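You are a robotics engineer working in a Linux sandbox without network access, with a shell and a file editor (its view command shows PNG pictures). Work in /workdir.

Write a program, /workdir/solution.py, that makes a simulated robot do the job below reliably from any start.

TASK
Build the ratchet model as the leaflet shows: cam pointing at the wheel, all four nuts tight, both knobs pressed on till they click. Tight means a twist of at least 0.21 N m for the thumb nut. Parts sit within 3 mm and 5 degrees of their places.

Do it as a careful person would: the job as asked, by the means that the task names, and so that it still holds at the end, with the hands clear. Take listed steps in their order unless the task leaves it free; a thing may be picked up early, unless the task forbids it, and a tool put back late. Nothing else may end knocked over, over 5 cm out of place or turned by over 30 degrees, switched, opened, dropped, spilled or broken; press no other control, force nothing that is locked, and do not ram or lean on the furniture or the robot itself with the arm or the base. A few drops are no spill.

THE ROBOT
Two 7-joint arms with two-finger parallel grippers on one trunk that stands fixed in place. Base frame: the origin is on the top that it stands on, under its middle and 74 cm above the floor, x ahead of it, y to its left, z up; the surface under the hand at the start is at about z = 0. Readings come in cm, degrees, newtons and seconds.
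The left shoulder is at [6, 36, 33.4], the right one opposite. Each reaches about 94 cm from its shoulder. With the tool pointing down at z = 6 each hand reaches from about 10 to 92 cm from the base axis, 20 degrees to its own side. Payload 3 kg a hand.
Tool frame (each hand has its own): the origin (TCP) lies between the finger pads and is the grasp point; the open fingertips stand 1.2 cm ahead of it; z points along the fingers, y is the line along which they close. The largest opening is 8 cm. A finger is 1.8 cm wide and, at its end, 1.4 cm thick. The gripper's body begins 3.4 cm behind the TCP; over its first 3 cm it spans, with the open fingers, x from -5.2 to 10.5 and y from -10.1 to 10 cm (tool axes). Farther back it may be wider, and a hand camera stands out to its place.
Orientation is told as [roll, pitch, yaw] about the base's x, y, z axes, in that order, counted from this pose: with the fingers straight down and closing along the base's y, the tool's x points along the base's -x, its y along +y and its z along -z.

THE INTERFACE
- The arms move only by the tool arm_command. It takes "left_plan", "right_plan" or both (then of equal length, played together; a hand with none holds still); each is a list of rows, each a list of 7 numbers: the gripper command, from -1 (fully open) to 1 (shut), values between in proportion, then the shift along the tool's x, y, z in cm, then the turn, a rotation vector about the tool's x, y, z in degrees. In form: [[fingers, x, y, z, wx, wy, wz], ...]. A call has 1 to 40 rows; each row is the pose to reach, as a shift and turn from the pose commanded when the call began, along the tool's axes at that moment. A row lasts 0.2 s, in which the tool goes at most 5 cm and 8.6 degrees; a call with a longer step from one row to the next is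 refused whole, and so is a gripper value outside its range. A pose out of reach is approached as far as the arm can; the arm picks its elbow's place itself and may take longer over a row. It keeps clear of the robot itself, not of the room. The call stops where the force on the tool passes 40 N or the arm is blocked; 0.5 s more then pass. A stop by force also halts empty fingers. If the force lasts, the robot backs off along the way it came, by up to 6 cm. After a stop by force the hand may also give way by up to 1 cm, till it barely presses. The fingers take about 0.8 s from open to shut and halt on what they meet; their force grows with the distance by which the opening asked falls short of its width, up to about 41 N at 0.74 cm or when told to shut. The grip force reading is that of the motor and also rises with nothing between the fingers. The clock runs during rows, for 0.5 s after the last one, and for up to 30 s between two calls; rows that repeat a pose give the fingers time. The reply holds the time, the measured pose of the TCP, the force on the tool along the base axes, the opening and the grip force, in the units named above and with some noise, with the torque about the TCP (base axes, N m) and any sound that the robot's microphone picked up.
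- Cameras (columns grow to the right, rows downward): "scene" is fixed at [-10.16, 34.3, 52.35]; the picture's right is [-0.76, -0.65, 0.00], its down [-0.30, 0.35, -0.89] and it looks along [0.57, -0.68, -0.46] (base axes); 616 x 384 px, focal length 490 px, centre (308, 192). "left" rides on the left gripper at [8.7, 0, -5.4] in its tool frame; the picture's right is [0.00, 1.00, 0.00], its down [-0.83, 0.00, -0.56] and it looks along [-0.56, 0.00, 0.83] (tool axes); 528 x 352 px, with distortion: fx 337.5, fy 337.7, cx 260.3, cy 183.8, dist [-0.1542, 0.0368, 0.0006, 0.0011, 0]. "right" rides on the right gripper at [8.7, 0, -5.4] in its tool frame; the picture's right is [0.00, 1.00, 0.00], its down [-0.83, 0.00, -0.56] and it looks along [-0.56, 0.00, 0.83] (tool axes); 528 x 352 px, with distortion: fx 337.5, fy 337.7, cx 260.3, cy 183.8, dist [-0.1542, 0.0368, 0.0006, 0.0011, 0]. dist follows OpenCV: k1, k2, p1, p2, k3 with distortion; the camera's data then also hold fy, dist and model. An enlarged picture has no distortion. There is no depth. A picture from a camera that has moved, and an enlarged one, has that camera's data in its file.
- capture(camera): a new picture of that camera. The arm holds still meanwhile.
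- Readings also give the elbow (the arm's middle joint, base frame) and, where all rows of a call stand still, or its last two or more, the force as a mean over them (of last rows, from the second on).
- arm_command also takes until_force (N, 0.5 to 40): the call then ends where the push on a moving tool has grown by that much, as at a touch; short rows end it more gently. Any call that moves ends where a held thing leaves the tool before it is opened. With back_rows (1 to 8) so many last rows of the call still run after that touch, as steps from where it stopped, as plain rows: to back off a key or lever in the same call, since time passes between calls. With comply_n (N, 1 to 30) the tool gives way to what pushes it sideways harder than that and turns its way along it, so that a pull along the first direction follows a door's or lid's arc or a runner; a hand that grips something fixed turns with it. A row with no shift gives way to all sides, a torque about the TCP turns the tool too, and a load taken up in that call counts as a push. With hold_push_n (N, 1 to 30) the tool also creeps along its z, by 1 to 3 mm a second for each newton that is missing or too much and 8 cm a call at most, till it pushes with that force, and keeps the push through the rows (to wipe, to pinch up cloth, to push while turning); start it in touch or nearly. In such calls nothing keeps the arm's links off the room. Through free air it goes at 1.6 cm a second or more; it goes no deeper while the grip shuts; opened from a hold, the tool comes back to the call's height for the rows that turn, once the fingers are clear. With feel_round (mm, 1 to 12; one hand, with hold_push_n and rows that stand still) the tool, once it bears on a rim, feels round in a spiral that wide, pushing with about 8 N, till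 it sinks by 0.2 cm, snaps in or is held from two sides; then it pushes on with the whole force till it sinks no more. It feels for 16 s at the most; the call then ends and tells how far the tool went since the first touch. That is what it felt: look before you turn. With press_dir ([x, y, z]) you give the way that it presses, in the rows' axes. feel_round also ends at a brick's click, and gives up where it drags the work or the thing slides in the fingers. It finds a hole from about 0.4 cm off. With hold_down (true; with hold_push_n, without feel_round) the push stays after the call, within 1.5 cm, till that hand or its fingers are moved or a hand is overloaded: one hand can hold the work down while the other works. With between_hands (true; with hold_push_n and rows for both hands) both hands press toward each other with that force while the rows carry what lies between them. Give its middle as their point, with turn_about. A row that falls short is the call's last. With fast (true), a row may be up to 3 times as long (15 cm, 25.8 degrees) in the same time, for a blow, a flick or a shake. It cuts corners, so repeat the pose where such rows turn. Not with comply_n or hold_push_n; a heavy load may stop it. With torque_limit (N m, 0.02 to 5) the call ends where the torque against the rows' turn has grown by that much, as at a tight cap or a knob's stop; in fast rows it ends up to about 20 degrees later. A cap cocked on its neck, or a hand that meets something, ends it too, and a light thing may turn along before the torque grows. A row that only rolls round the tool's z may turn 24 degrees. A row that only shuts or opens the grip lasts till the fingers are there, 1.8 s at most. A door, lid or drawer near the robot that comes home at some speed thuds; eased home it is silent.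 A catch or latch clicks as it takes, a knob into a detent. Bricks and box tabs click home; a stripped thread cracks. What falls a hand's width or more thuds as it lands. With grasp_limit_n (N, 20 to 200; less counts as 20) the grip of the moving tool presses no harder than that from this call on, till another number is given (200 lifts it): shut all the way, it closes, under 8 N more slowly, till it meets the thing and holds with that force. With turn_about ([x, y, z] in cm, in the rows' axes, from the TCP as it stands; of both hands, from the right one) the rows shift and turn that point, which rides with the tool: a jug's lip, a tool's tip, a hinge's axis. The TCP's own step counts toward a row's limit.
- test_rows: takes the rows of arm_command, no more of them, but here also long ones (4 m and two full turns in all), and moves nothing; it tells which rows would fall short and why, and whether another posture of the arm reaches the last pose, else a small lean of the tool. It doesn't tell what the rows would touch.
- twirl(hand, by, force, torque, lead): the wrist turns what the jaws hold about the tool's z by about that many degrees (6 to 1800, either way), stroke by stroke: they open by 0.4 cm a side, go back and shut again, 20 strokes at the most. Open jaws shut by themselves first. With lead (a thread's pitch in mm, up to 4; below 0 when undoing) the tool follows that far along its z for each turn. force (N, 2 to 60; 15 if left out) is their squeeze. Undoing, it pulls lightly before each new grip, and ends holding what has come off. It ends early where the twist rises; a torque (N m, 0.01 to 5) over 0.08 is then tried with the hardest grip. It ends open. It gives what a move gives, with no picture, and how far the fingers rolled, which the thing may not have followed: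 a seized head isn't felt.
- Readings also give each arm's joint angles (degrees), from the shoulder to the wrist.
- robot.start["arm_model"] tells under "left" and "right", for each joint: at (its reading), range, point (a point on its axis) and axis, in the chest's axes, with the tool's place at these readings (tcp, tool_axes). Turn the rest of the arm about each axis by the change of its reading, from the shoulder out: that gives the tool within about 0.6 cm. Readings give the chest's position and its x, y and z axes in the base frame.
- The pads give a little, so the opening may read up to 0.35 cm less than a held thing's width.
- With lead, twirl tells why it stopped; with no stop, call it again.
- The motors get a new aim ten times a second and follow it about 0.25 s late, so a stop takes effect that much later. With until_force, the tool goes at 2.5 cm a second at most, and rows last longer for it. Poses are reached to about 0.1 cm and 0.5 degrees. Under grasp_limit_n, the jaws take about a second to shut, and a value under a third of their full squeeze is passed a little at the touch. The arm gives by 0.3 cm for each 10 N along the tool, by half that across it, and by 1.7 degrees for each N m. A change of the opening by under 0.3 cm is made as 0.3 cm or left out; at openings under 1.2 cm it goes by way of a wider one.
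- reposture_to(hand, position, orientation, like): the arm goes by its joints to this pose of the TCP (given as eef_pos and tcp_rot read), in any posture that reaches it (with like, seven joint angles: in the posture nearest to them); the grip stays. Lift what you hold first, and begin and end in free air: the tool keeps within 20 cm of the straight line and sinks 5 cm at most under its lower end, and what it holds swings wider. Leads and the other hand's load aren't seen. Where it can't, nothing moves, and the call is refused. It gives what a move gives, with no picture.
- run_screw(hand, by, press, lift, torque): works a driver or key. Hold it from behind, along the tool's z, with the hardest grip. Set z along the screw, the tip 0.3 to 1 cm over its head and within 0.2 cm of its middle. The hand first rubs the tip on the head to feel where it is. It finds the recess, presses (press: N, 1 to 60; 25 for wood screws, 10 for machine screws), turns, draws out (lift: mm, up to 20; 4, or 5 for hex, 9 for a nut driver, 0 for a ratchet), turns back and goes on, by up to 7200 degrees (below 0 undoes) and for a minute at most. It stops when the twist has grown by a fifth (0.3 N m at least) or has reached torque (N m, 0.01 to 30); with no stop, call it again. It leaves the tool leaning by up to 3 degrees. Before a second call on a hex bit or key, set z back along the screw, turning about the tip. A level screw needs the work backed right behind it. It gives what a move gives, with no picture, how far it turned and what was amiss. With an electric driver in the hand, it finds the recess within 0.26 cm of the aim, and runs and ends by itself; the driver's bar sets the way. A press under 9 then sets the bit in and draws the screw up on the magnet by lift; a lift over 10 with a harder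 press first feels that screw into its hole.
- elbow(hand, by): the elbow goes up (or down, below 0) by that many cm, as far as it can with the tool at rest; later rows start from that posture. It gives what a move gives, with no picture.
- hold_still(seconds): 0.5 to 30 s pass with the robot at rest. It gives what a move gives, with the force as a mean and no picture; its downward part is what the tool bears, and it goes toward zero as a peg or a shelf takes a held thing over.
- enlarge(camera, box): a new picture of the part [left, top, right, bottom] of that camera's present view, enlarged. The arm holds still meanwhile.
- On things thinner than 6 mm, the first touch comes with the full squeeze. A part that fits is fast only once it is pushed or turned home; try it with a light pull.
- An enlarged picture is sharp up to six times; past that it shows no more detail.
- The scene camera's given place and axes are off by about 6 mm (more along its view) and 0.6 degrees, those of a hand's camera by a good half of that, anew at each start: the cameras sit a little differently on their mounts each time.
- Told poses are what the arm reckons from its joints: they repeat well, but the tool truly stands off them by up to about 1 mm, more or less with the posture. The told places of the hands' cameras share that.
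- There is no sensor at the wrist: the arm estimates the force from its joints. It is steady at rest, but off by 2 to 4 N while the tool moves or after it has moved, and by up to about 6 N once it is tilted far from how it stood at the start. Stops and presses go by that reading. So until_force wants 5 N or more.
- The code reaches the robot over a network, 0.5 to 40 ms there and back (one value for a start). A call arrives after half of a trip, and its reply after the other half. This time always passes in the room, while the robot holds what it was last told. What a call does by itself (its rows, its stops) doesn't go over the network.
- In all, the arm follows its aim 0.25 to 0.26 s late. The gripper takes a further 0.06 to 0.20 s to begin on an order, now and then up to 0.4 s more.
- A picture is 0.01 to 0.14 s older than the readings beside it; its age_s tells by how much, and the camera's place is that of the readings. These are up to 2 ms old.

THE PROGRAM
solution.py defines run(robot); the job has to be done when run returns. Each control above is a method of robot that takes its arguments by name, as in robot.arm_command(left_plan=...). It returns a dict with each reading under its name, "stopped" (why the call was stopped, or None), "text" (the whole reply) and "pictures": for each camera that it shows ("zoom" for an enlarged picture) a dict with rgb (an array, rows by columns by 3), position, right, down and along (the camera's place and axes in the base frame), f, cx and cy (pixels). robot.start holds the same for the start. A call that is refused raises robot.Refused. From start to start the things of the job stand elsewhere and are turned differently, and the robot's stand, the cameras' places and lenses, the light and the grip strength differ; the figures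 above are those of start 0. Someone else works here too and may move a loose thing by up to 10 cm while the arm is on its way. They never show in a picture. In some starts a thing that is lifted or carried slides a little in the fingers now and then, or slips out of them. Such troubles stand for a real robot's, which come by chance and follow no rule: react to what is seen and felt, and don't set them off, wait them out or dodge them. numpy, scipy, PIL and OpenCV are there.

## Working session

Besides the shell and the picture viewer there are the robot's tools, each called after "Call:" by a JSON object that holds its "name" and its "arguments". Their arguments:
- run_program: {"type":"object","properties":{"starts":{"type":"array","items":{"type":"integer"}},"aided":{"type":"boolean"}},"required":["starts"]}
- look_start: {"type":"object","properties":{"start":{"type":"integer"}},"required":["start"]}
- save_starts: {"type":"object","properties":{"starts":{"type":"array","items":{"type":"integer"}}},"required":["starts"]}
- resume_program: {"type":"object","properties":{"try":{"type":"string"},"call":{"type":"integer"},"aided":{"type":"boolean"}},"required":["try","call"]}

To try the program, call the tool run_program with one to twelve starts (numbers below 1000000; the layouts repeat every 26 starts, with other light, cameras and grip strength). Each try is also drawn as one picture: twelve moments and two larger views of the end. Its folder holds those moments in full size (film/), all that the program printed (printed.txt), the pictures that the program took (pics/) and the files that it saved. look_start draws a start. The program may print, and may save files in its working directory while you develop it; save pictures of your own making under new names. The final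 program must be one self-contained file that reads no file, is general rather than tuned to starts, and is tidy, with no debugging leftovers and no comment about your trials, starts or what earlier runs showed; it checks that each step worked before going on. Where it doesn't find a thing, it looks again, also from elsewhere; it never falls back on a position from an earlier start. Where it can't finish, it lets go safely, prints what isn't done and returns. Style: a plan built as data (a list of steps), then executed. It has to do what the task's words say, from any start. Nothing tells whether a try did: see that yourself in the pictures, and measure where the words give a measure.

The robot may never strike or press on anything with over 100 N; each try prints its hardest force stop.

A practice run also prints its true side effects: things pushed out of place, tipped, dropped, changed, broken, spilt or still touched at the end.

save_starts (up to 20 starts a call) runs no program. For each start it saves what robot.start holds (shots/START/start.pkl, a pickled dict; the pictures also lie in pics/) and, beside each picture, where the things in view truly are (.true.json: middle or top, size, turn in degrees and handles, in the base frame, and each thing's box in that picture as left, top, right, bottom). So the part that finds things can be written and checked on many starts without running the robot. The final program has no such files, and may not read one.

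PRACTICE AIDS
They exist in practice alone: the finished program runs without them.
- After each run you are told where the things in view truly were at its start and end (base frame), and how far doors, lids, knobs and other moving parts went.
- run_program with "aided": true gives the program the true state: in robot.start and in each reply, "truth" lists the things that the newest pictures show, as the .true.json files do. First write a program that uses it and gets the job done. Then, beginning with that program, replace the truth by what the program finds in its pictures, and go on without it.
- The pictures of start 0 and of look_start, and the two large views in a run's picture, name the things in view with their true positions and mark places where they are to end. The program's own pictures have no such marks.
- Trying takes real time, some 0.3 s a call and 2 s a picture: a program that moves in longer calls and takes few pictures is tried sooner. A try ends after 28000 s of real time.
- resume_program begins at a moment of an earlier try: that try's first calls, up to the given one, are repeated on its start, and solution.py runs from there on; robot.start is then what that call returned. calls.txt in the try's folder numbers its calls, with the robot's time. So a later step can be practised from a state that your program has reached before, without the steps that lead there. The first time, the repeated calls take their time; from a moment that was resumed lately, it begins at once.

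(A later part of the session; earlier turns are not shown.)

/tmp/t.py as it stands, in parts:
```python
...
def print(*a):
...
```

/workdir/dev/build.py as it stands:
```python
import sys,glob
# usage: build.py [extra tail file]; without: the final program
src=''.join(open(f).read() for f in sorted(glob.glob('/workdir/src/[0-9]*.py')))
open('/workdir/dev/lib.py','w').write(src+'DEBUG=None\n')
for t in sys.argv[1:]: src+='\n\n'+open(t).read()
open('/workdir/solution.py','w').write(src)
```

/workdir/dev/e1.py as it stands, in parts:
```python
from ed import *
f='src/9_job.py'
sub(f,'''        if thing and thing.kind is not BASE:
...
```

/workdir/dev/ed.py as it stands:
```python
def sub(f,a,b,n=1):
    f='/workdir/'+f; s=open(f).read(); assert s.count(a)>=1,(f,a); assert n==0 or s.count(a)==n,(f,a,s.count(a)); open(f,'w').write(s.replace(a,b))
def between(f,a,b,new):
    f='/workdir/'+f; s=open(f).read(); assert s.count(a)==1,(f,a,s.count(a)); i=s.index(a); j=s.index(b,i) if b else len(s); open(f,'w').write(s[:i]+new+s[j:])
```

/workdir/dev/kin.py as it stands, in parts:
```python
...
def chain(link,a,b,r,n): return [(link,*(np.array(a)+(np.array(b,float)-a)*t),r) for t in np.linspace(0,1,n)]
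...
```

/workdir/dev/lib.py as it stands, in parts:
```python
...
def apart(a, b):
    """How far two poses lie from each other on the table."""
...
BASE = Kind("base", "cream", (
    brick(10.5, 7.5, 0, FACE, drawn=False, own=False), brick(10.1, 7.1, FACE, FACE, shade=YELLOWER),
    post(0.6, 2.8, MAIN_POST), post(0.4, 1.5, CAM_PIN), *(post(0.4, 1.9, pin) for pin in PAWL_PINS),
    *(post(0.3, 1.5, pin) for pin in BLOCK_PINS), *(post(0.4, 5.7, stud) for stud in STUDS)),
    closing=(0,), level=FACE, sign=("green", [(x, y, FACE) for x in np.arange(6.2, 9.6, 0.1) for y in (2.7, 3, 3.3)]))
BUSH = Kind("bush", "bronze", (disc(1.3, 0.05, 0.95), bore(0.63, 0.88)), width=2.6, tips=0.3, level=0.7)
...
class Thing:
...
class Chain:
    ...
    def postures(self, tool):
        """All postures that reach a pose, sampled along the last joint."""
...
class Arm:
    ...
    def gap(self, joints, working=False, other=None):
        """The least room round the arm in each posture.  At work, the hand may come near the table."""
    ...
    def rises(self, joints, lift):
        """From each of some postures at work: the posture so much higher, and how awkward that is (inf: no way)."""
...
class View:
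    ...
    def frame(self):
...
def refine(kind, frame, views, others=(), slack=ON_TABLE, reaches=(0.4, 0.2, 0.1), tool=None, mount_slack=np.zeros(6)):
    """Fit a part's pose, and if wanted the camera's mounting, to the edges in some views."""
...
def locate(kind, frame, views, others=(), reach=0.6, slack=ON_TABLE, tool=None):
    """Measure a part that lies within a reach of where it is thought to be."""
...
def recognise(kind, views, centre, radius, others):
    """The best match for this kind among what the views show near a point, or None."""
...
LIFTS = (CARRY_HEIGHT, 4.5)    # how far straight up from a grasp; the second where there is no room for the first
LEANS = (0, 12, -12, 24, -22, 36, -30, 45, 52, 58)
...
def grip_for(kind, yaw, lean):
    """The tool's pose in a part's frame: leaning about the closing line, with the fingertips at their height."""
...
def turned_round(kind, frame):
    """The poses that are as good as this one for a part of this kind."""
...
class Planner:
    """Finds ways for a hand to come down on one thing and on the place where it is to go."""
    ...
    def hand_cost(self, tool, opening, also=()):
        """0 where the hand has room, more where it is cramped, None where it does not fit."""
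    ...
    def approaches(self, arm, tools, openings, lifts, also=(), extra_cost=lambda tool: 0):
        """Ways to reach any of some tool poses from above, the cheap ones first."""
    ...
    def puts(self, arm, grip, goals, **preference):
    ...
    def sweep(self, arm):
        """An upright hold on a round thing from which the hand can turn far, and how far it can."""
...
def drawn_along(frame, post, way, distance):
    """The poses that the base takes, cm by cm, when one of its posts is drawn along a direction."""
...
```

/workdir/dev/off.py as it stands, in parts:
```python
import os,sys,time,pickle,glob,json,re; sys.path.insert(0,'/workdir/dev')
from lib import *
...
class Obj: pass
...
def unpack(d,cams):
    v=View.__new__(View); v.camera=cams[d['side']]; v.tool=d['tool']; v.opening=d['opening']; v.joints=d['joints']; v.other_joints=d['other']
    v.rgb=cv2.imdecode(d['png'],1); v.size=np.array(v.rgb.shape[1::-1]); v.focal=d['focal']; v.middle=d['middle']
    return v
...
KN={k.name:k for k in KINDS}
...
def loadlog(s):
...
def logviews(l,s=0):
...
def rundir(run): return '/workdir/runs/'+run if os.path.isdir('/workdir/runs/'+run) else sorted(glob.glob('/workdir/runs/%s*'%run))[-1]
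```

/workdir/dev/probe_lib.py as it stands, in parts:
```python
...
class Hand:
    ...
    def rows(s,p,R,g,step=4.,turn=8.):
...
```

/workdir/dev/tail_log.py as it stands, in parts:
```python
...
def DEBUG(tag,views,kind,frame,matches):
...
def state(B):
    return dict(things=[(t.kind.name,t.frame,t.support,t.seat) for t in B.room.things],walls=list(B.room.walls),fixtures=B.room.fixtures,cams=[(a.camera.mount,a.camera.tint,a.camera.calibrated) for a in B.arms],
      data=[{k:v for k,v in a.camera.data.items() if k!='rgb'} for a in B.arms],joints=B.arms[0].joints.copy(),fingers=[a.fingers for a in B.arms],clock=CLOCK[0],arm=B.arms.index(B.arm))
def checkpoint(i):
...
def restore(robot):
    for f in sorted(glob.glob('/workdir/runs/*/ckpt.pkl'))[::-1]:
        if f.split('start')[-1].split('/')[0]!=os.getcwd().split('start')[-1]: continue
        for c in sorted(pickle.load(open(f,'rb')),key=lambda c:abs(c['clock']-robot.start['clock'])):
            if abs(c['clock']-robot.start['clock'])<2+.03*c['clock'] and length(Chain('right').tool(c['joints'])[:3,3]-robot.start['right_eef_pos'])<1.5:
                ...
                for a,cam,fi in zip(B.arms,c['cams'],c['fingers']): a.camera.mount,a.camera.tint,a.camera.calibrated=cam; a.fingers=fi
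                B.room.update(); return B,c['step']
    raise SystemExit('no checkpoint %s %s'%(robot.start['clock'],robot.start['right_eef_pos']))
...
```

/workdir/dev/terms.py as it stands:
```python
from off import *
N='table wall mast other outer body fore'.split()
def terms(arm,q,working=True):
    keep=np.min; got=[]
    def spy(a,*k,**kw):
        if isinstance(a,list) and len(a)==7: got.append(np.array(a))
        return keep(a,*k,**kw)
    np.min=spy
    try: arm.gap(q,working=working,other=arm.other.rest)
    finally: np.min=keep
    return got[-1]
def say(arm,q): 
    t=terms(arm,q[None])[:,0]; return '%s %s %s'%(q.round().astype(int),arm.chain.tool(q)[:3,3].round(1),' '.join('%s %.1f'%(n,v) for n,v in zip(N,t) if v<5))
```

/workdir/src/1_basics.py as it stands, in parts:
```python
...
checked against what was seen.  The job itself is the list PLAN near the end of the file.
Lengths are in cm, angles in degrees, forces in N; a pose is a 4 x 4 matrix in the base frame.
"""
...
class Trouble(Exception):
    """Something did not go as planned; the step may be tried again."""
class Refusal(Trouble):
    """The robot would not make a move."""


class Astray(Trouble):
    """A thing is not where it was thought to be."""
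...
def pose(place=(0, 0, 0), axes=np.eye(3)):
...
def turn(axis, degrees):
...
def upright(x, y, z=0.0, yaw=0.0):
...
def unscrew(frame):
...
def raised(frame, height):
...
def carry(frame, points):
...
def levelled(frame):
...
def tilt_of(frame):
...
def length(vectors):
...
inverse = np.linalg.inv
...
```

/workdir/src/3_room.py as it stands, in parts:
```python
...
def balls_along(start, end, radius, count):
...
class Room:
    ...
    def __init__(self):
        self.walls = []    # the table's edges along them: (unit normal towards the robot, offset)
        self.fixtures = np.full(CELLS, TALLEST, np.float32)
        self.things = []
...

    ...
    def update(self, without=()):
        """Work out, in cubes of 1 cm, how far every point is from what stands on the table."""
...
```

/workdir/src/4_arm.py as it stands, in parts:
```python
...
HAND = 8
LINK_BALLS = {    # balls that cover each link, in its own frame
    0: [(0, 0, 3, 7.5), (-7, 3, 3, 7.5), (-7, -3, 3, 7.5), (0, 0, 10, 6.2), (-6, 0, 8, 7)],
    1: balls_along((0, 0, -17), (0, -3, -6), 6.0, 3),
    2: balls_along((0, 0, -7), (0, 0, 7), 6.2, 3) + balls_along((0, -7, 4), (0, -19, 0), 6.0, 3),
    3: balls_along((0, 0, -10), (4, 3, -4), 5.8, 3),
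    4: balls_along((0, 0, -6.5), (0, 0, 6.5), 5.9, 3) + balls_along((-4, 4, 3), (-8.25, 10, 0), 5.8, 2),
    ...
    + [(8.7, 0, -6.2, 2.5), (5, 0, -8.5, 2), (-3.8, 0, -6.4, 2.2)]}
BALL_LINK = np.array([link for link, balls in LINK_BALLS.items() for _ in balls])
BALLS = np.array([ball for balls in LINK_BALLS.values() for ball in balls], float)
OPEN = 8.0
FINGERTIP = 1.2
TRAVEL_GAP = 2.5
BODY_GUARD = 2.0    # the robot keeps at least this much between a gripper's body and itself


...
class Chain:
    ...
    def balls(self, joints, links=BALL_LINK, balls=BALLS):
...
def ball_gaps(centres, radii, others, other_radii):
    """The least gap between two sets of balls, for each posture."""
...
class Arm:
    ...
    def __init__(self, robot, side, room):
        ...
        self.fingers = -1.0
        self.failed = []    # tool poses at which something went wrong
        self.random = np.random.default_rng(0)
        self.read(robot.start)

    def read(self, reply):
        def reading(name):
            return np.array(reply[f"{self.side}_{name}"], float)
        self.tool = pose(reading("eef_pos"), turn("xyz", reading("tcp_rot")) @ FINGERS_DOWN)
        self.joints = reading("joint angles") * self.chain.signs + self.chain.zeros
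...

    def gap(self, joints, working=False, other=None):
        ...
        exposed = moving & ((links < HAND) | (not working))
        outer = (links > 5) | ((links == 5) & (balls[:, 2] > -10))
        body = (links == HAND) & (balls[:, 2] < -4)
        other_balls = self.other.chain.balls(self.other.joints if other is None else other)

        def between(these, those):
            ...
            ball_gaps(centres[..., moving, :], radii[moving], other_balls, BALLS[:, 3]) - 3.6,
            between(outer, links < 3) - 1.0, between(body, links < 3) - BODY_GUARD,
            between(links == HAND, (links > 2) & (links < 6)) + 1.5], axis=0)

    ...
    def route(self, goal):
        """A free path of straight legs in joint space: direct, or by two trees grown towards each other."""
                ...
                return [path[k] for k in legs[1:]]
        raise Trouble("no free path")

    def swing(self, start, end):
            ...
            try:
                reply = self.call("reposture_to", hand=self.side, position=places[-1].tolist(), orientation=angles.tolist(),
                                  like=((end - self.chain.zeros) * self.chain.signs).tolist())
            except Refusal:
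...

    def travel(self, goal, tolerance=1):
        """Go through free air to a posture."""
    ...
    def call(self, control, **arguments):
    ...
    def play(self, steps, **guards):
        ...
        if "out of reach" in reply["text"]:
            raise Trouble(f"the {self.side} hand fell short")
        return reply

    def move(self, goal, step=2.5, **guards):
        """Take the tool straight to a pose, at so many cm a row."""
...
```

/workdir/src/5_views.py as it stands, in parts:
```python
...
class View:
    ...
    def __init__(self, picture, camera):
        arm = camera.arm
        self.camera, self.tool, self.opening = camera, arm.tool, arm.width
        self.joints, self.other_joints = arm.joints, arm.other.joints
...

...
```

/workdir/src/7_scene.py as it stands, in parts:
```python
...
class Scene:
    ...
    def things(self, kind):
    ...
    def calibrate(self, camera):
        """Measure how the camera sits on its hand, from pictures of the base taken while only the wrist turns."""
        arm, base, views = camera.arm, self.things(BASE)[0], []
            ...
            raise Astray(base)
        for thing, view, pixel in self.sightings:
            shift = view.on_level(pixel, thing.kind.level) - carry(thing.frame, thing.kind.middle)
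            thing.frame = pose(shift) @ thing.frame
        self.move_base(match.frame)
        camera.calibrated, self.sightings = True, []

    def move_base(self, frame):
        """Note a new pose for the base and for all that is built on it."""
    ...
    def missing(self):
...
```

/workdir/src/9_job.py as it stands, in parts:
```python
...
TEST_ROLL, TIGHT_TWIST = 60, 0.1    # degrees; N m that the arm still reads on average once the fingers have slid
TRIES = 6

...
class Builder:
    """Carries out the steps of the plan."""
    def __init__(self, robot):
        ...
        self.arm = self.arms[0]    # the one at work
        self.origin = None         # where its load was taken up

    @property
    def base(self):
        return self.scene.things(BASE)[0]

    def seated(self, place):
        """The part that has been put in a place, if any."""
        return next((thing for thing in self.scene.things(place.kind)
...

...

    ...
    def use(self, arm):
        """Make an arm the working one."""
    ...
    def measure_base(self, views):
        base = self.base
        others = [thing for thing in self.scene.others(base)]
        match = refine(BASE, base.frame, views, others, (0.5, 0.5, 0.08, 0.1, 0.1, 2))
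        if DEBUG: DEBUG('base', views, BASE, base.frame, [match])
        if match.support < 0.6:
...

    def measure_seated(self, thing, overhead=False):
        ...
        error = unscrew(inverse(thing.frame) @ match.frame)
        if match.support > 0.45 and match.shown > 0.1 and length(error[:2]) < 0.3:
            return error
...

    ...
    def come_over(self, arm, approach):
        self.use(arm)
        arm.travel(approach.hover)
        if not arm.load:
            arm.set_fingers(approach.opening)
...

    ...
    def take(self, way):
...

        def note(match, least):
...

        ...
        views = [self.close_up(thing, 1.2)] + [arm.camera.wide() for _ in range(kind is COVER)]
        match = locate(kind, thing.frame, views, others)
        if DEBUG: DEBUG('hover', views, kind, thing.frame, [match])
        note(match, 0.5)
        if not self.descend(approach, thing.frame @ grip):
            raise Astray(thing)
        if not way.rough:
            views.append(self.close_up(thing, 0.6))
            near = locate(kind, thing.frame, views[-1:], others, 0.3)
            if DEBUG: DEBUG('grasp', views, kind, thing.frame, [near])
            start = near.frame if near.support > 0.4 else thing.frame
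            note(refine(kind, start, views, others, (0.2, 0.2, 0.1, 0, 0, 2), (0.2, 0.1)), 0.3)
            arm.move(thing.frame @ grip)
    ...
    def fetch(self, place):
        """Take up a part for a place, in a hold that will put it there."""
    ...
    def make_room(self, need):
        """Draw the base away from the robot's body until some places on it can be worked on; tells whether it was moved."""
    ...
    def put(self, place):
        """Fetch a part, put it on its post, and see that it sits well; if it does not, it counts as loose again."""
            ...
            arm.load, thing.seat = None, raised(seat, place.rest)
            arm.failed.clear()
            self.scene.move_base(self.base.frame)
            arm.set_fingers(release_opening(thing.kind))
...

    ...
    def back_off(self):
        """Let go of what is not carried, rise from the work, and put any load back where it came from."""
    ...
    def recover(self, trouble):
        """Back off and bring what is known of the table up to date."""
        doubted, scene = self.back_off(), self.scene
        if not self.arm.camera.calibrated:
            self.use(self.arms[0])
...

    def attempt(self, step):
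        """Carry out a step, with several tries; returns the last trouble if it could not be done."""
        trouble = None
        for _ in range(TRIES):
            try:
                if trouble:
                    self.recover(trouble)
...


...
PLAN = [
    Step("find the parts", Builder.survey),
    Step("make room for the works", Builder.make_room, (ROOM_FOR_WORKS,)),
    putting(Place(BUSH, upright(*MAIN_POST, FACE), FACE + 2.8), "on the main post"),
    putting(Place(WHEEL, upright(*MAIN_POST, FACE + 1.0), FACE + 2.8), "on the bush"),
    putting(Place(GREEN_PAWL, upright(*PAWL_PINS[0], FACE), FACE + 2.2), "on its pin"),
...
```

```bash
cd /workdir; grep -E "calibrate|hold |base base|findbase|down|hover|grasp" runs/053_start6/dbg.txt | cut -c1-150 | head -48; python3 - <<'E'
import pickle
for s in (0,4,6,9,11,5):
    st=pickle.load(open(f'/workdir/shots/{s}/start.pkl','rb')); print(s,st['chest position'],st['chest axes'],st['right_eef_pos'])
E
```

```text
  69    45 calibrate base [ 30.81 -32.08   0.58 -89.18] d [-0.07 -0.04 -0.    0.08] 1.00/0.98 T [30.6, -32.1, 3.7] -89.0 t0
  75    46 base base [ 30.66 -32.01   0.62 -89.15] d [-0.15  0.07  0.04  0.03] 1.00/0.64 T [30.6, -32.1, 3.7] -89.0 t0
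  96    47 findbase base [ 33.76 -29.69   0.49 -93.75] d [ 0.59 -0.17  0.49  1.11] 1.00/0.31 T [33.3, -29.7, 3.7] -94.0 t0
 107    48 hover bush [ 13.24 -18.18   0.    -0.74] d [-0.57 -0.36  0.   -4.83] 0.41/1.00 T [13.6, -18.0, 0.5] 12.0 t0
 127    54 hover bush [ 13.33 -18.23  -0.    -4.18] d [-0.14 -0.61 -0.   -2.6 ] 0.29/1.00 T [13.6, -18.0, 0.5] 12.0 t0
 146    59 hover bush [ 13.33 -18.24   0.02 -12.04] d [ -0.13  -0.64   0.02 -11.91] 0.57/1.00 T [13.6, -18.0, 0.5] 12.0 t0
 149    60 grasp bush [ 13.03 -18.46   0.05  -1.53] d [-0.3  -0.22  0.03 -1.41] 0.16/1.00 T [13.6, -18.0, 0.5] 12.0 t0
 160    61 hold bush [ 34.   -25.73  10.55  26.18] d [0.05 0.16 0.05 0.01] 0.92/0.72 T [34.0, -25.8, 10.4] 42.0 t0
 160    62 base base [ 33.39 -29.69   0.61 -93.66] d [-0.37 -0.    0.12  0.09] 1.00/0.69 T [33.3, -29.7, 3.7] -94.0 t0
 163    63 hold bush [ 33.63 -25.9    5.7   26.19] d [-0.    0.01  0.    0.01] 0.83/0.72 T [33.6, -26.0, 5.6] 42.0 t0
 163    64 base base [ 33.37 -29.69   0.61 -93.7 ] d [-0.02  0.01  0.   -0.04] 0.93/0.79 T [33.3, -29.7, 3.7] -94.0 t0
 168    down -0.02 [ 0.5 -1.8  0.2]
 172    65 base base [ 33.38 -29.69   0.58 -93.65] d [ 0.01 -0.   -0.03  0.05] 1.00/0.91 T [33.3, -29.7, 3.7] -94.0 t0
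 181    67 hover wheel [25.86 -2.33  0.02 -1.88] d [-0.4  -0.2   0.02 -0.57] 0.54/1.00 T [26.0, -2.5, 2.5] -85.0 t0
 186    68 grasp wheel [25.84 -2.31  0.02 -1.78] d [-0.02  0.02  0.   -0.47] 0.51/0.84 T [26.0, -2.5, 2.5] -85.0 t0
 200    69 hold wheel [ 33.6  -25.83  10.54 131.29] d [-0.02  0.06  0.03  0.  ] 0.52/0.72 T [33.6, -25.8, 12.9] 48.0 t0
 200    70 base base [ 33.35 -29.69   0.61 -93.71] d [-0.02  0.    0.03 -0.05] 1.00/0.50 T [33.3, -29.7, 3.7] -94.0 t0
 203    71 hold wheel [ 33.73 -25.7    6.11 131.31] d [-0.01  0.15  0.43  0.01] 0.70/0.67 T [33.7, -25.8, 8.0] 48.0 t0
 203    72 base base [ 33.37 -29.68   0.61 -93.7 ] d [ 0.02  0.   -0.    0.01] 0.79/0.83 T [33.3, -29.7, 3.7] -94.0 t0
 207    down 0.04 [-0.5 -0.3 -1.4]
 211    73 base base [ 33.37 -29.69   0.61 -93.68] d [-0.   -0.    0.01  0.02] 1.00/1.00 T [33.3, -29.7, 3.7] -94.0 t0
 223    75 hover green pawl [ 22.5  -50.02   0.03 -62.51] d [-0.49  0.42  0.03 -0.72] 0.75/1.00 T [21.7, -48.4, 1.1] -63.0 t0
 226    76 grasp green pawl [ 22.47 -49.94   0.09 -65.36] d [-0.03  0.08  0.07 -2.85] 0.58/0.67 T [21.7, -48.4, 1.1] -63.0 t0
 245    77 hold green pawl [ 36.05 -34.6   10.56 -94.66] d [-0.02  0.06  0.02 -0.91] 1.00/0.41 T [36.2, -32.5, 11.2] -95.0 t0
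 245    78 base base [ 33.36 -29.76   0.61 -93.7 ] d [-0.01 -0.07 -0.01 -0.02] 1.00/0.71 T [33.3, -29.7, 3.7] -94.0 t0
 248    79 hold green pawl [ 36.11 -34.77   5.1  -93.72] d [-0.   -0.02  0.01 -0.06] 1.00/0.41 T [36.2, -32.7, 5.7] -94.0 t0
 248    80 base base [ 33.36 -29.74   0.61 -93.69] d [-0.    0.01  0.    0.01] 0.99/0.76 T [33.3, -29.7, 3.7] -94.0 t0
 251    down 1.09 [ 0.7 -0.1 -0.4]
 253    down -0.09 [0.9 3.3 4.8]
 258    81 base base [ 33.36 -29.75   0.62 -93.67] d [-0.   -0.    0.01  0.02] 1.00/0.78 T [33.3, -29.7, 3.7] -94.0 t0
 270    83 hover red pawl [ 18.76 -69.2    0.02  82.76] d [-0.34  0.13  0.02  1.06] 0.77/1.00 T [18.5, -71.2, 1.1] 82.0 t0
 275    84 grasp red pawl [ 18.9  -68.6    0.09  82.97] d [0.14 0.61 0.06 0.21] 0.51/0.88 T [18.5, -71.2, 1.1] 82.0 t0
 289    85 hold red pawl [ 30.01 -34.16  11.02 -95.61] d [-0.07  0.23  0.51 -2.03] 0.82/0.57 T [30.2, -31.7, 11.5] -94.0 t0
 289    86 base base [ 33.33 -29.98   0.56 -93.71] d [-0.03 -0.23 -0.05 -0.04] 0.99/0.52 T [33.3, -29.7, 3.7] -94.0 t0
 292    87 hold red pawl [ 30.03 -34.56   5.13 -97.53] d [ 0.01 -0.04  0.01 -3.58] 0.79/0.54 T [30.1, -32.0, 5.5] -93.0 t2
 292    88 base base [ 33.34 -29.98   0.54 -93.66] d [ 0.01 -0.01 -0.02  0.05] 1.00/0.53 T [33.3, -29.7, 3.7] -94.0 t0
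 296    down 0.08 [ 0.7 -1.1  0.8]
 300    89 base base [ 33.36 -29.96   0.57 -93.61] d [0.02 0.02 0.02 0.05] 1.00/0.54 T [33.3, -29.7, 3.7] -94.0 t0
 308    91 findbase base [ 33.76 -29.83   0.5  -93.74] d [ 0.41  0.13 -0.06 -0.13] 1.00/0.32 T [33.3, -29.7, 3.7] -94.0 t0
 318    92 hover red pawl [ 30.06 -34.24   2.14 -89.85] d [-0.02  0.24 -0.   -0.2 ] 0.94/0.98 T [30.0, -32.1, 2.7] -89.0 t0
 321    93 grasp red pawl [ 30.08 -34.17   2.11 -89.99] d [ 0.02  0.07 -0.03 -0.14] 0.94/0.68 T [30.0, -32.1, 2.7] -89.0 t0
 330    94 hold red pawl [ 30.48 -34.35  10.43 -93.83] d [-0.02  0.04 -0.03 -0.17] 1.00/0.43 T [30.6, -32.3, 11.0] -93.0 t0
 330    95 base base [ 33.34 -29.74   0.61 -93.64] d [-0.42  0.09  0.11  0.1 ] 1.00/0.69 T [33.3, -29.7, 3.7] -94.0 t0
 333    96 hold red pawl [ 30.07 -34.4    5.09 -93.59] d [-0.    0.   -0.01  0.04] 1.00/0.44 T [30.2, -32.3, 5.7] -93.0 t0
 333    97 base base [ 33.34 -29.74   0.59 -93.67] d [-0.   -0.01 -0.02 -0.03] 0.98/0.72 T [33.3, -29.7, 3.7] -94.0 t0
 337    down -0.09 [0.9 0.1 0.2]
 341    98 base base [ 33.34 -29.73   0.61 -93.73] d [ 0.    0.01  0.02 -0.07] 1.00/0.79 T [33.3, -29.7, 3.7] -94.0 t0
 352    100 hover cam [ 14.98   3.28   0.03 173.38] d [-0.24  0.03  0.03 -0.09] 0.73/1.00 T [15.4, 3.0, 2.9] 174.0 t0
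0 [-0.03, 0.0, 33.39] [[1.0, 0.0004, 0.0], [-0.0004, 1.0, 0.0], [0.0, 0.0, 1.0]] [6.64, -66.79, 31.55]
4 [-0.02, 0.0, 33.41] [[1.0, 0.0004, 0.0], [-0.0004, 1.0, 0.0], [0.0, 0.0, 1.0]] [6.9, -77.96, 28.25]
6 [-0.01, 0.01, 33.39] [[1.0, 0.0004, 0.0], [-0.0004, 1.0, 0.0], [0.0, 0.0, 1.0]] [45.01, -49.88, 30.99]
9 [0.0, 0.0, 33.4] [[1.0, 0.0004, 0.0], [-0.0004, 1.0, 0.0], [0.0, 0.0, 1.0]] [46.32, -51.94, 26.48]
11 [-0.0, -0.01, 33.4] [[1.0, 0.0004, 0.0], [-0.0004, 1.0, 0.0], [0.0, 0.0, 1.0]] [42.38, -47.85, 35.77]
5 [0.0, 0.0, 33.4] [[1.0, 0.0004, 0.0], [-0.0004, 1.0, 0.0], [0.0, 0.0, 1.0]] [28.26, -39.46, 33.18]
```

```bash
cd /workdir; python3 dev/build.py dev/tail_log.py; cd dev; export OMP_NUM_THREADS=1 OPENBLAS_NUM_THREADS=1; python3 - <<'E'
from off import *
for s in (4,22,6,2,5,8,10):
    D=loadlog(rundir('053_start%d'%s)); rows=[]
    bz=[l['matches'][0][1][2,3] for l in D['log'] if l['tag']=='calibrate'][0]
    for l in D['log']:
        if l['tag']=='grasp' and l['frame'][2,3]<1 and l['kind']!='cover':
            vs=logviews(l); k=KN[l['kind']]; f=l['matches'][0][1].copy(); f[2,3]=bz
            m0=locate(k,f,vs[:1]); m=refine(k,m0.frame,vs,(),(.5,.5,.5,0,0,3),(.3,.2,.1))
            if m.support>.6: rows.append(m.frame[:3,3])
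    r=np.array(rows); A=np.c_[np.ones(len(r)),r[:,0]-35,r[:,1]+25]; c=np.linalg.lstsq(A,r[:,2],rcond=None)[0]
    print(s,'base %.2f'%bz,len(r),'z',r[:,2].round(2),'plane %.2f'%c[0],np.degrees(c[1:]).round(2),'res %.2f'%np.std(A@c-r[:,2]))
E
```

```text
4 base -0.06 18 z [-0.1  -0.15 -0.07 -0.09 -0.12 -0.12 -0.13 -0.08 -0.04 -0.1  -0.04 -0.1  -0.1  -0.12 -0.12 -0.09 -0.14 -0.16] plane -0.14 [-0.06 -0.06] res 0.03
22 base 0.20 17 z [ 0.17  0.14  0.46  0.1   0.2   0.17  0.16  0.19  0.22  0.23  0.27  0.17  0.12  0.14  0.12 -0.12  0.2 ] plane 0.18 [-0.01 -0.1 ] res 0.10
6 base 0.58 10 z [0.56 0.54 0.5  0.52 0.63 0.63 0.58 0.58 0.5  0.56] plane 0.56 [0.04 0.05] res 0.04
2 base 0.28 13 z [0.34 0.26 0.22 0.18 0.22 0.23 0.23 0.18 0.2  0.22 0.35 0.3  0.22] plane 0.24 [-0.04 -0.01] res 0.05
5 base 0.30 7 z [0.29 0.22 0.24 0.24 0.35 0.31 0.25] plane 0.26 [0.11 0.04] res 0.04
8 base 0.18 11 z [0.14 0.07 0.06 0.11 0.06 0.16 0.19 0.13 0.17 0.14 0.15] plane 0.13 [-0.05 -0.09] res 0.03
10 base 0.19 5 z [0.14 0.12 0.09 0.17 0.21] plane 0.03 [-0.51 -0.03] res 0.02
```

```bash
cd /workdir/dev; cat > /tmp/e.py <<'E'
import sys; sys.path.insert(0,'/workdir/dev')
from ed import *
A='src/4_arm.py'
sub(A,'''BALL_LINK = np.array([link for link, balls in LINK_BALLS.items() for _ in balls])
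BALLS = np.array([ball for balls in LINK_BALLS.values() for ball in balls], float)
''','''GUARD_BALLS = {    # the robot refuses a posture in which those of the wrist and hand meet those of the shoulder
    0: balls_along((0, 0, 3), (1, 0.6, 11.8), 7.8, 4),
    1: balls_along((0.3, 0.6, -20.8), (-2.4, -2.4, -6), 7.1, 6),
    2: balls_along((0, -3.9, -10), (0, -4.1, 9.8), 7.0, 7) + balls_along((0.6, -6.5, 2.3), (0.2, -18.8, -0.7), 6.0, 5),
    5: balls_along((-0.3, 8.1, 0.7), (0, 0, 0), 5.3, 4),
    6: balls_along((7.9, 5.2, 0), (10.3, -0.9, 0), 3.1, 3) + balls_along((0, 0, 1), (8, 0, 0), 4.0, 4),
    7: balls_along((0, 0, 7), (7.8, 4.9, 4.7), 1.1, 4),
    HAND: balls_along((0, -7.5, -5.8), (0, 7.4, -5.7), 4.7, 6) + balls_along((10.9, -0.9, -8), (5, 0, -8.5), 1.1, 3)
    + balls_along((-1.7, -4.6, 1.3), (-1, 4.5, 0.6), 3.6, 4)}
(BALL_LINK, BALLS), (GUARD_LINK, GUARDS) = (
    (np.repeat(list(table), list(map(len, table.values()))), np.vstack(list(table.values())))
    for table in (LINK_BALLS, GUARD_BALLS))
''')
sub(A,'''BODY_GUARD = 2.0    # the robot keeps at least this much between a gripper's body and itself
''','')
sub(A,'''        self.failed = []    # tool poses at which something went wrong
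''','''        self.failed = []    # tool poses at which something went wrong
        self.caution = 0.0  # what is added to the robot's own guard after a refusal
''')
sub(A,'''pose(reading("eef_pos"), turn(''','''pose(reading("eef_pos") - (0, 0, self.room.level), turn(''')
sub(A,'''        outer = (links > 5) | ((links == 5) & (balls[:, 2] > -10))
        body = (links == HAND) & (balls[:, 2] < -4)
''','''        guards, outer = self.chain.balls(joints, GUARD_LINK, GUARDS), GUARD_LINK > 2
''')
sub(A,'''            between(outer, links < 3) - 1.0, between(body, links < 3) - BODY_GUARD,
''','''            ball_gaps(guards[..., outer, :], GUARDS[outer, 3], guards[..., ~outer, :], GUARDS[~outer, 3]) - self.caution,
            between(links == HAND, links < 3),
''')
sub(A,'''        raise Trouble("no free path")''','''        raise Refusal("no free path")''')
sub(A,'''            raise Trouble(f"the {self.side} hand fell short")''','''            raise Refusal(f"the {self.side} hand fell short")''')
sub(A,'''                reply = self.call("reposture_to", hand=self.side, position=places[-1].tolist(), orientation=angles.tolist(),
                                  like=((end - self.chain.zeros) * self.chain.signs).tolist())''','''                reply = self.call("reposture_to", hand=self.side, position=(places[-1] + (0, 0, self.room.level)).tolist(),
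                                  orientation=angles.tolist(), like=((end - self.chain.zeros) * self.chain.signs).tolist())''')
sub('src/1_basics.py','''    """The robot would not make a move."""''','''    """The arm cannot make a move."""''')
sub('src/1_basics.py','''a pose is a 4 x 4 matrix in the base frame.''','''a pose is a 4 x 4 matrix in the base frame, with
heights counted from the table's top.''')
sub('src/3_room.py','''        self.walls = []    # the table's edges''','''        self.level = 0.0   # of the table's top in the robot's readings
        self.walls = []    # the table's edges''')
V='src/5_views.py'
sub(V,'''self.camera, self.tool, self.opening = camera, arm.tool, arm.width''','''self.camera, self.told, self.opening = camera, raised(arm.tool, arm.room.level), arm.width''')
sub(V,'''    @property
    def frame(self):''','''    @property
    def tool(self):
        return raised(self.told, -self.camera.arm.room.level)

    @property
    def frame(self):''')
S='src/7_scene.py'
sub(S,'''        for thing, view, pixel in self.sightings:
            shift''','''        rise = match.frame[2, 3] * (not arm.other.camera.calibrated)
        self.room.level += rise
        for each in (arm, arm.other):
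            each.chain.foot, each.tool = raised(each.chain.foot, -rise), raised(each.tool, -rise)
        for thing, view, pixel in self.sightings:
            shift''')
sub(S,'''        self.move_base(match.frame)
        camera.calibrated''','''        self.move_base(raised(match.frame, -rise))
        camera.calibrated''')
sub(S,'''"""Measure how the camera sits on its hand, from pictures of the base taken while only the wrist turns."""''','''"""Measure the camera's mounting and the table's height, from pictures of the base while only the wrist turns."""''')
J='src/9_job.py'
sub(J,'''        base = self.base
        others = [thing for thing in self.scene.others(base)]
        match = refine(BASE, base.frame, views, others, (0.5, 0.5, 0.08, 0.1, 0.1, 2))
''','''        base, others, slack = self.base, self.scene.others(self.base), (0.5, 0.5, 0.08, 0.1, 0.1, 2)
        match = refine(BASE, base.frame, views, others, slack)
        if match.support < 0.8:
            match = max(match, locate(BASE, base.frame, views, others, 1.0, slack), key=lambda match: match.support)
''')
sub(J,'match.shown > 0.1 and','match.shown > 0.04 and')
sub(J,'''        self.use(arm)
        arm.travel(approach.hover)''','''        self.use(arm)
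        self.target = approach.tool
        arm.travel(approach.hover)''')
sub(J,'''        self.origin = None         # where its load was taken up
''','''        self.origin = None         # where its load was taken up
        self.target = np.eye(4)    # the pose that it last set out for
''')
sub(J,'''        match = locate(kind, thing.frame, views, others)
        if DEBUG: DEBUG('hover', views, kind, thing.frame, [match])
        note(match, 0.5)
''','''        match = locate(kind, thing.frame, views, others)
        if match.support < 0.75:
            rival = recognise(kind, views, carry(thing.frame, kind.middle), 2, others)
            match = rival if rival and rival.support > match.support + 0.1 else match
        if DEBUG: DEBUG('hover', views, kind, thing.frame, [match])
        note(match, 0.35)
        change = unscrew(inverse(approach.tool) @ thing.frame @ grip)
        if length(change[:3]) > 1.2 or length(change[3:]) > 12:
            raise Trouble(f"the {kind.name} stands otherwise than was thought")
''')
sub(J,'''            start = near.frame if near.support > 0.4 else thing.frame
''','''            if near.support < 0.12:
                raise Astray(thing)
            start = near.frame if near.support > 0.4 else thing.frame
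''')
sub(J,'''            arm.failed.clear()
''','')
sub(J,'''        doubted, scene = self.back_off(), self.scene
''','''        if isinstance(trouble, Refusal):
            self.arm.failed.append(self.target)
            self.arm.caution += 0.4
        doubted, scene = self.back_off(), self.scene
''')
sub(J,'''        trouble = None
        for _ in range(TRIES):''','''        trouble = None
        for arm in self.arms:
            arm.failed, arm.caution = [], 0.0
        for _ in range(TRIES):''')
sub(J,'TRIES = 6','TRIES = 8')
sub('dev/off.py',"v.tool=d['tool']","v.told=d['tool']")
sub('dev/tail_log.py',"arm=B.arms.index(B.arm))","arm=B.arms.index(B.arm),level=B.room.level)")
sub('dev/tail_log.py',"                B.room.update(); return B,c['step']","                B.room.level=c['level']\n                for a in B.arms: a.chain.foot,a.tool=raised(a.chain.foot,-c['level']),raised(a.tool,-c['level'])\n                B.room.update(); return B,c['step']")
E
python3 /tmp/e.py; python3 build.py tail_log.py
cat > study.py <<'E'
from off import *
EXTRA={0:[('cover',42.5,-17,-90)],10:[('cover',42.5,13,-90)],6:[('red pawl',18.8,-69.0,82)],11:[('cam',14.9,14.8,-45)],12:[('cam',28.8,5.2,-55)],14:[('spring block',14.3,-47.6,143)],20:[('spring block',24.95,-80.9,-43)]}
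def setup(s):
    c=pickle.load(open(f'/workdir/v/map{s}.pkl','rb'))
    r=Obj(); r.start=pickle.load(open(f'/workdir/shots/{s%26}/start.pkl','rb')); r.Refused=RuntimeError
    B=Builder(r); B.room.things=[Thing(KN[n],f,su) for n,f,su,_ in c['things']]; B.room.walls=c['walls']; B.room.fixtures=c['fixtures']
    for n,x,y,a in EXTRA.get(s,[]):
        if KN[n] in B.scene.missing(): B.room.things.append(Thing(KN[n],upright(x,y,0,a)))
    for a in B.arms: a.joints=a.rest.copy()
    B.room.update(); return B
def tag(w):
    l=180-tilt_of(w.take.tool); l*=np.sign(w.take.tool[2,0]+1e-9)
    return '%s%.0f%s'%(w.arm.side[0],l,'~'*w.rough+'_'*(w.take.lift<5))
def study(s):
    B=setup(s); out=[]; t0=time.time()
    def goto(arm,q,what):
        B.room.update([arm.load]); arm.other.joints=arm.other.rest.copy(); t=time.time()
        try: arm.route(q)
        except Trouble: out.append('!path(%s)'%what)
        if time.time()-t>4: out.append('slow(%s %.0f)'%(what,time.time()-t))
        arm.joints=q.copy(); B.arm=arm
    def take(w):
        goto(w.arm,w.take.hover,'take '+w.thing.kind.name[:4]); w.arm.load,w.arm.grip=w.thing,inverse(w.thing.frame)@w.take.tool; w.arm.grip=inverse(w.arm.grip)
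        goto(w.arm,w.put.hover,'put '+w.thing.kind.name[:4]); w.arm.load=None; w.thing.frame=levelled(w.put.tool@w.arm.grip)
        if 180-tilt_of(w.take.tool)>25 or w.arm.side=='left' or w.take.lift<5: out.append('%s:%s'%(w.thing.kind.name[:3],tag(w)))
        B.last=w.thing
    def relay(w): out.append('>'+w.thing.kind.name[:3]+'~'*w.rough); take(w); w.thing.frame[2,3]=0
    def draw(h):
        goto(h.arm,h.take.hover,'haul'); n=round(length(h.shift)); out.append('H%d'%n); B.scene.move_base(drawn_along(B.base.frame,h.post,h.shift/length(h.shift),n)[-1])
    B.take,B.relay,B.draw_base=take,relay,draw; B.scene.search=lambda *a:0
    for i,step in enumerate(PLAN):
        try:
            if step.action is Builder.make_room: B.make_room(*step.arguments)
            if step.action is Builder.put:
                p=step.arguments[0]; B.fetch(p); B.last.seat=raised(p.seat,p.rest); B.scene.move_base(B.base.frame)
            if step.action is Builder.tighten:
                pl=Planner(B.room,B.seated(step.arguments[0])); o=[x for a in B.arms if (x:=pl.sweep(a))]
                if not o or max(x[2] for x in o)<150: out.append('!sweep%s'%[x[2] for x in o])
        except Trouble as e: out.append('!%d %s'%(i,e)); break
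    return '%d (%.0fs) '%(s,time.time()-t0)+' '.join(out)
if __name__=='__main__':
    from multiprocessing import Pool
    for l in Pool(2).imap(study,[int(a) for a in sys.argv[1:]] or range(26)): print(l,flush=True)
E
export OMP_NUM_THREADS=1 OPENBLAS_NUM_THREADS=1; timeout 570 python3 study.py
```

```text
0 (49s) bus:r-12_ gre:r0_ cam:r0_ spr:r0_ >spr~ spa:r0_ H2 >thu thu:r-12_ >yel~
1 (22s) >yel >pur H10 whe:r12_ spr:r0_ spa:r-22_ H4 !sweep[np.float64(103.0), np.float64(99.0)]
2 (46s) >pur >bus >thu H11 gre:r0_ !path(put spri) slow(put spri 4) spr:r58 spr:r0_ H3 spa:r12_ spa:r52_ >spa~ spa:r0~_ H7 thu:r0_
3 (56s) >gre gre:r45_ gre:r0_ >red~ red:r0_ >spr~ spr:r36~_ H9 spa:r12_ thu:r0_
4 (17s) bus:r0_ whe:r0_ gre:r0_ H3
5 (40s) H4 >bus~ bus:r45~_ red:r12_ spr:l0 >spr~ spa:r24_ H7 thu:r0_
6 (27s) H4 bus:r0_ gre:r0_ red:r-12_ >spr spr:r45 spr:l0 spa:r12_ >yel H3
7 (20s) bus:r12_ gre:r0_ spr:r0_ spa:r0_ thu:r0_
8 (23s) bus:r-12_ red:r0_ spr:r-30 spr:r36 spa:r-12_ >thu
9 (23s) H9 gre:r12_ red:r0_ spr:r45 spa:r-22_
10 (58s) gre:r12_ red:r-12_ >spr !8 no way was found to bring the spring block to its place
11 (23s) !2 no way was found to bring the bush to its place
12 (24s) H4 bus:r0_ H14
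13 (25s) cam:r12_ spr:r-22_ spr:r0_ >pur >spa H10
14 (32s) gre:r12_ >red~ red:r0_ spr:r-30 !8 no way was found to bring the spring block to its place
15 (67s) >gre~ gre:r0~_ >red~ red:r-12~_ >spr~ spr:r12_ spa:r0_ >spa~ H3 >thu
16 (47s) >spr~ spr:r-12~_ spa:r0_ spa:r-12_ !path(take spac) !path(put spac) spa:r0_ >thu
17 (64s) bus:r0_ whe:r0_ >gre~ gre:r0~_ gre:r0_ spr:r-30_ >spr~ >pur H3
18 (39s) >yel >pur H5 bus:r45 whe:r0_ !path(take gree) !path(put gree) slow(put gree 5) gre:r0_ cam:r0_ spr:l-30_ >spr spr:l0 H3 !sweep[np.float64(82.0), np.float64(81.0)]
19 (41s) H3 gre:r0_ >red~ >spr~ >pur >spa H5 spa:r12_ thu:r0_
20 (43s) >pur >bus >thu >spr H11 whe:r-12_ >spr spr:l0 >spr~ spr:r0_ H3
21 (38s) bus:r0_ whe:r0_ gre:r-12_ >spr spr:r24_ spa:r0_ !path(take spac) !path(put spac) slow(put spac 4) spa:r12_ >pur >thu H5
22 (21s) gre:r36_ red:r0_ spr:r0_
23 (19s) red:r12_ spr:r-22_ spr:r0_ thu:r0_ thu:r0_
24 (35s) gre:r0_ >red~ !path(take red ) !path(put red ) red:r0~_ >spr spr:r24_ spa:r-22_ H6
25 (22s) bus:r0_ whe:r0_ gre:r0_ spr:r0_ spr:r-22_ spa:r45 >pur H3
```

```bash
cd /workdir/dev; export OMP_NUM_THREADS=1 OPENBLAS_NUM_THREADS=1; sed -i "s/^N=.*/N='table wall mast other guard hand fore'.split()/" terms.py; cat > t.py <<'E'
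from study import *
from terms import *
for s in (4,7,11):
    B=setup(s); arm=B.arms[0]; t=B.scene.things(BUSH)[0]; print(s,t.frame[:2,3],B.base.frame[:2,3])
    pl=Planner(B.room,t)
    for lean in (0,12,-12,24):
        g=grip_for(BUSH,0,lean); tools=[f@g for f in turned_round(BUSH,t.frame)]
        A=list(pl.approaches(arm,tools,[4.2,3.4],LIFTS,[t])); print(' lean',lean,len(A),sum(pl.hand_cost(x,3.4,[t]) is not None for x in tools),'put',any(pl.puts(arm,g,[B.base.frame@PLAN[2].arguments[0].seat])))
        for a in A[:2]: print('   ',a.lift,round(a.cost),say(arm,a.joints),'|',say(arm,a.hover))
E
python3 t.py
```

```text
4 [ 20.24 -50.48] [ 32.51 -51.98]
 lean 0 15 19 put True
    4.5 38 [ -37   20    2 -159  153  182   48] [ 20.2 -50.5   1.5] guard 4.3 | [ -61   11   25 -161  155  191   44] [ 20.2 -50.5   6. ] guard 4.1
    4.5 40 [ -54   20   -2 -159 -153  182  153] [ 20.2 -50.5   1.5] guard 4.4 hand 4.8 | [ -30   11  -24 -161 -155  191  157] [ 20.2 -50.5   6. ] guard 4.1
 lean 12 26 20 put True
    10.5 36 [ -30   26    5 -154  144  194 -129] [ 20.2 -50.5   1.7] guard 3.6 | [ -52    5   20 -156  162  210 -155] [ 20.2 -50.5  12.2] guard 4.4
    10.5 39 [ -66   26    1 -154 -148  193 -132] [ 20.2 -50.5   1.7] guard 3.3 | [ -49    5  -12 -156 -162  210 -111] [ 20.2 -50.5  12.2] guard 4.3
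 lean -12 23 18 put True
    10.5 37 [ -66   26    1 -154 -148  193   48] [ 20.2 -50.5   1.7] guard 3.4 | [ -49    5  -12 -156 -162  210   69] [ 20.2 -50.5  12.2] guard 4.3
    10.5 38 [ -30   26    5 -154  144  194   51] [ 20.2 -50.5   1.7] table 4.8 guard 3.6 | [ -52    5   20 -156  162  210   25] [ 20.2 -50.5  12.2] guard 3.9
 lean 24 14 18 put True
    10.5 43 [-126  -63  112 -164   83  106    0] [ 20.2 -50.5   1.8] table 4.5 guard 4.5 | [-110  -65   83 -169   62   95    6] [ 20.2 -50.5  12.3] guard 4.0
    10.5 47 [  52   67  -69 -165   88   99    9] [ 20.2 -50.5   1.8] table 4.6 guard 4.8 | [  66   69  -97 -170   67   89   15] [ 20.2 -50.5  12.3] guard 3.6
7 [ 20.02 -26.11] [ 30.38 -10.06]
 lean 0 0 15 put True
 lean 12 4 20 put True
    10.5 63 [  29   25   28 -162  121  194  -81] [ 20.  -26.1   1.7] table 5.0 guard 0.6 hand 2.4 | [ -22    7   68 -160  162  211 -132] [ 20.  -26.1  12.2] guard 3.0 hand 3.2
    10.5 67 [  72   26  -42 -162 -128  191  129] [ 20.  -26.1   1.7] guard 1.6 hand 3.9 | [ 126   22  -92 -162 -153  211  157] [ 20.  -26.1  12.2] guard 0.5 hand 2.9
 lean -12 5 17 put True
    10.5 47 [  46   25  -30 -162 -122  195  -12] [ 20.  -26.1   1.7] table 4.6 guard 3.8 | [  96    8  -71 -160 -161  211   36] [ 20.  -26.1  12.2] guard 2.4
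    10.5 62 [  34   24  -23 -164 -119  193   -6] [ 20.  -26.1   1.7] table 4.0 guard 2.4 | [  86    5  -64 -160 -162  210   50] [ 20.  -26.1  12.2] guard 1.5
 lean 24 3 17 put True
    4.5 63 [  52   32    4 -149  154  203 -129] [ 20.  -26.1   1.8] table 3.2 guard 2.8 hand 4.8 | [  48   23    7 -152  157  209 -133] [ 20.  -26.1   6.3] guard 2.3
    4.5 68 [  58   31    7 -154  140  202 -120] [ 20.  -26.1   1.8] table 3.6 guard 0.8 hand 3.8 | [  50   22   13 -156  145  208 -128] [ 20.  -26.1   6.3] guard 0.3 hand 4.5
11 [ 18.25 -31.25] [ 32.47 -16.99]
 lean 0 0 14 put True
 lean 12 0 16 put True
 lean -12 0 14 put True
 lean 24 0 15 put True
```

```bash
cd /workdir/dev; export OMP_NUM_THREADS=1 OPENBLAS_NUM_THREADS=1; cat > t.py <<'E'
from study import *
from terms import *
B=setup(11); t=B.scene.things(BUSH)[0]; pl=Planner(B.room,t)
for arm in B.arms:
    for lean in LEANS:
        g=grip_for(BUSH,0,lean); tools=[f@g for f in turned_round(BUSH,t.frame) if pl.hand_cost(f@g,3.4,[t]) is not None]
        if not tools: print(lean,'no fit'); continue
        Q=np.vstack([arm.chain.postures(x) for x in tools])
        if not len(Q): print(lean,'no posture'); continue
        G=arm.gap(Q,working=True,other=arm.other.rest); h,c=arm.rises(Q,4.5); print(arm.side,lean,len(tools),len(Q),(G>.5).sum(),(c<1e9).sum(),say(arm,Q[G.argmax()]))
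print([(x.kind.name,x.frame[:2,3].round(0)) for x in B.room.things if apart(x.frame,t.frame)<16])
E
python3 t.py; cat why.py | head -30
```

```text
right 0 14 517 0 0 [ -36   18   26 -174 -142  167  -18] [ 18.3 -31.3   1.5] wall 2.6 guard -0.1 hand 0.8
right 12 16 568 0 0 [  46   23   -1 -163  153  186 -123] [ 18.3 -31.3   1.7] table 4.9 guard -1.6 hand 0.1
right -12 14 450 0 0 [ -23   19    5 -174 -111  178  -27] [ 18.3 -31.3   1.7] table 3.8 wall 3.3 guard -1.2 hand 1.8
right 24 15 582 0 0 [  43   31    3 -155  156  199 -126] [ 18.3 -31.3   1.8] table 3.0 guard -0.4 hand 0.9
right -22 12 465 0 0 [ -18   32   28 -156  160  197   90] [ 18.3 -31.3   1.7] table 2.5 guard -1.3 hand 1.9
right 36 13 497 25 0 [ 127   46  -59 -170   66  125   -9] [ 18.3 -31.3   1.8] table 0.6 mast 0.9 guard 0.5 hand 1.6
right -30 9 342 0 0 [ -16   35    7 -152 -163  202   48] [ 18.3 -31.3   1.8] table 2.0 wall 3.6 guard -2.2 hand 0.8
right 45 7 295 0 0 [ 159   50  -36 -174 -134  169  129] [ 18.3 -31.3   1.8] guard -6.3 hand -2.8
right 52 6 265 0 0 [ -10  -56  143 -174 -115  176  117] [ 18.3 -31.3   1.7] guard -5.3 hand -3.4
58 no fit
left 0 14 472 0 0 [-31  81 -67 -87  79 112 -39] [ 18.3 -31.3   1.5] table 4.1 other -3.2
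left 12 16 568 0 0 [121 -57 156 -83  15 128 -99] [ 18.3 -31.3   1.7] other -3.4
left -12 14 468 0 0 [140 -61 138 -97  50 146 -30] [ 18.3 -31.3   1.7] table 5.0 other -2.0
left 24 15 571 0 0 [ 144  -62  138 -101   50  161  153] [ 18.3 -31.3   1.8] table 1.7 other -2.7
left -22 12 385 0 0 [-39  72 -51 -79  35 118  60] [ 18.3 -31.3   1.7] table 4.3 other -1.7
left 36 13 656 0 0 [-92  68  32 -65 -59  95 -78] [ 18.3 -31.3   1.8] table 3.3 mast 1.9 other -1.6
left -30 9 346 0 0 [132 -74 135 -64  24 103  81] [ 18.3 -31.3   1.8] table 4.8 other -2.8
left 45 7 326 0 0 [-123   75   56  -78  138  198  -75] [ 18.3 -31.3   1.8] table 2.4 mast -7.9 other -8.9
left 52 6 103 0 0 [123 -69 133 -85 101  91  -3] [ 18.3 -31.3   1.7] table 1.4 other -9.5
58 no fit
[('green pawl', array([ 18., -47.])), ('bush', array([ 18., -31.])), ('thumb nut', array([ 30., -34.])), ('spring block', array([ 19., -26.])), ('spacer', array([ 26., -44.])), ('spacer', array([ 14., -19.])), ('spacer', array([ 24., -37.]))]
from study import *
import collections
def terms(arm,q):
    # the single terms of Arm.gap
    import lib; keep=np.min; got=[]
    def spy(a,*k,**kw):
        if isinstance(a,list) and len(a)==7: got.append(np.array(a))
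        return keep(a,*k,**kw)
    np.min=spy
    try: arm.gap(q,working=True,other=arm.other.rest)
    finally: np.min=keep
    return got[-1]
N='table wall mast other outer body fore'.split()
def why(s,name,xy,leans=(-30,-24,-12,0,24,36,48,52,57),rough=None):
    B=setup(s); t=min((t for t in B.room.things if t.kind.name.startswith(name)),key=lambda t:length(t.frame[:2,3]-xy)); k=t.kind
    for st in PLAN:
        if st.kind is k: break
        u=[u for u in B.scene.things(st.kind) if u.seat is None][0]; u.seat=st.seat; u.frame=B.base.frame@st.seat
    pl=Planner(B.room,t); rough=len(k.closing)==2; out=[]
    for lean in leans:
        best=(-99,'hand')
        for yaw in range(0,360,15):
            tool=t.frame@grip_for(k,yaw,lean,rough)
            if all(pl.hand_cost(tool,o,[t]) is None for o in ([4.6,6.2,8] if rough else [k.width+.8])): continue
            for arm in B.arms:
                q=arm.chain.postures(tool)
                if not len(q): best=max(best,(-50,'ik')); continue
                T=terms(arm,q); g=T.min(0); i=g.argmax()
                if g[i]>.6:
                  for i in np.flatnonzero(g>.6)[::3]:
```

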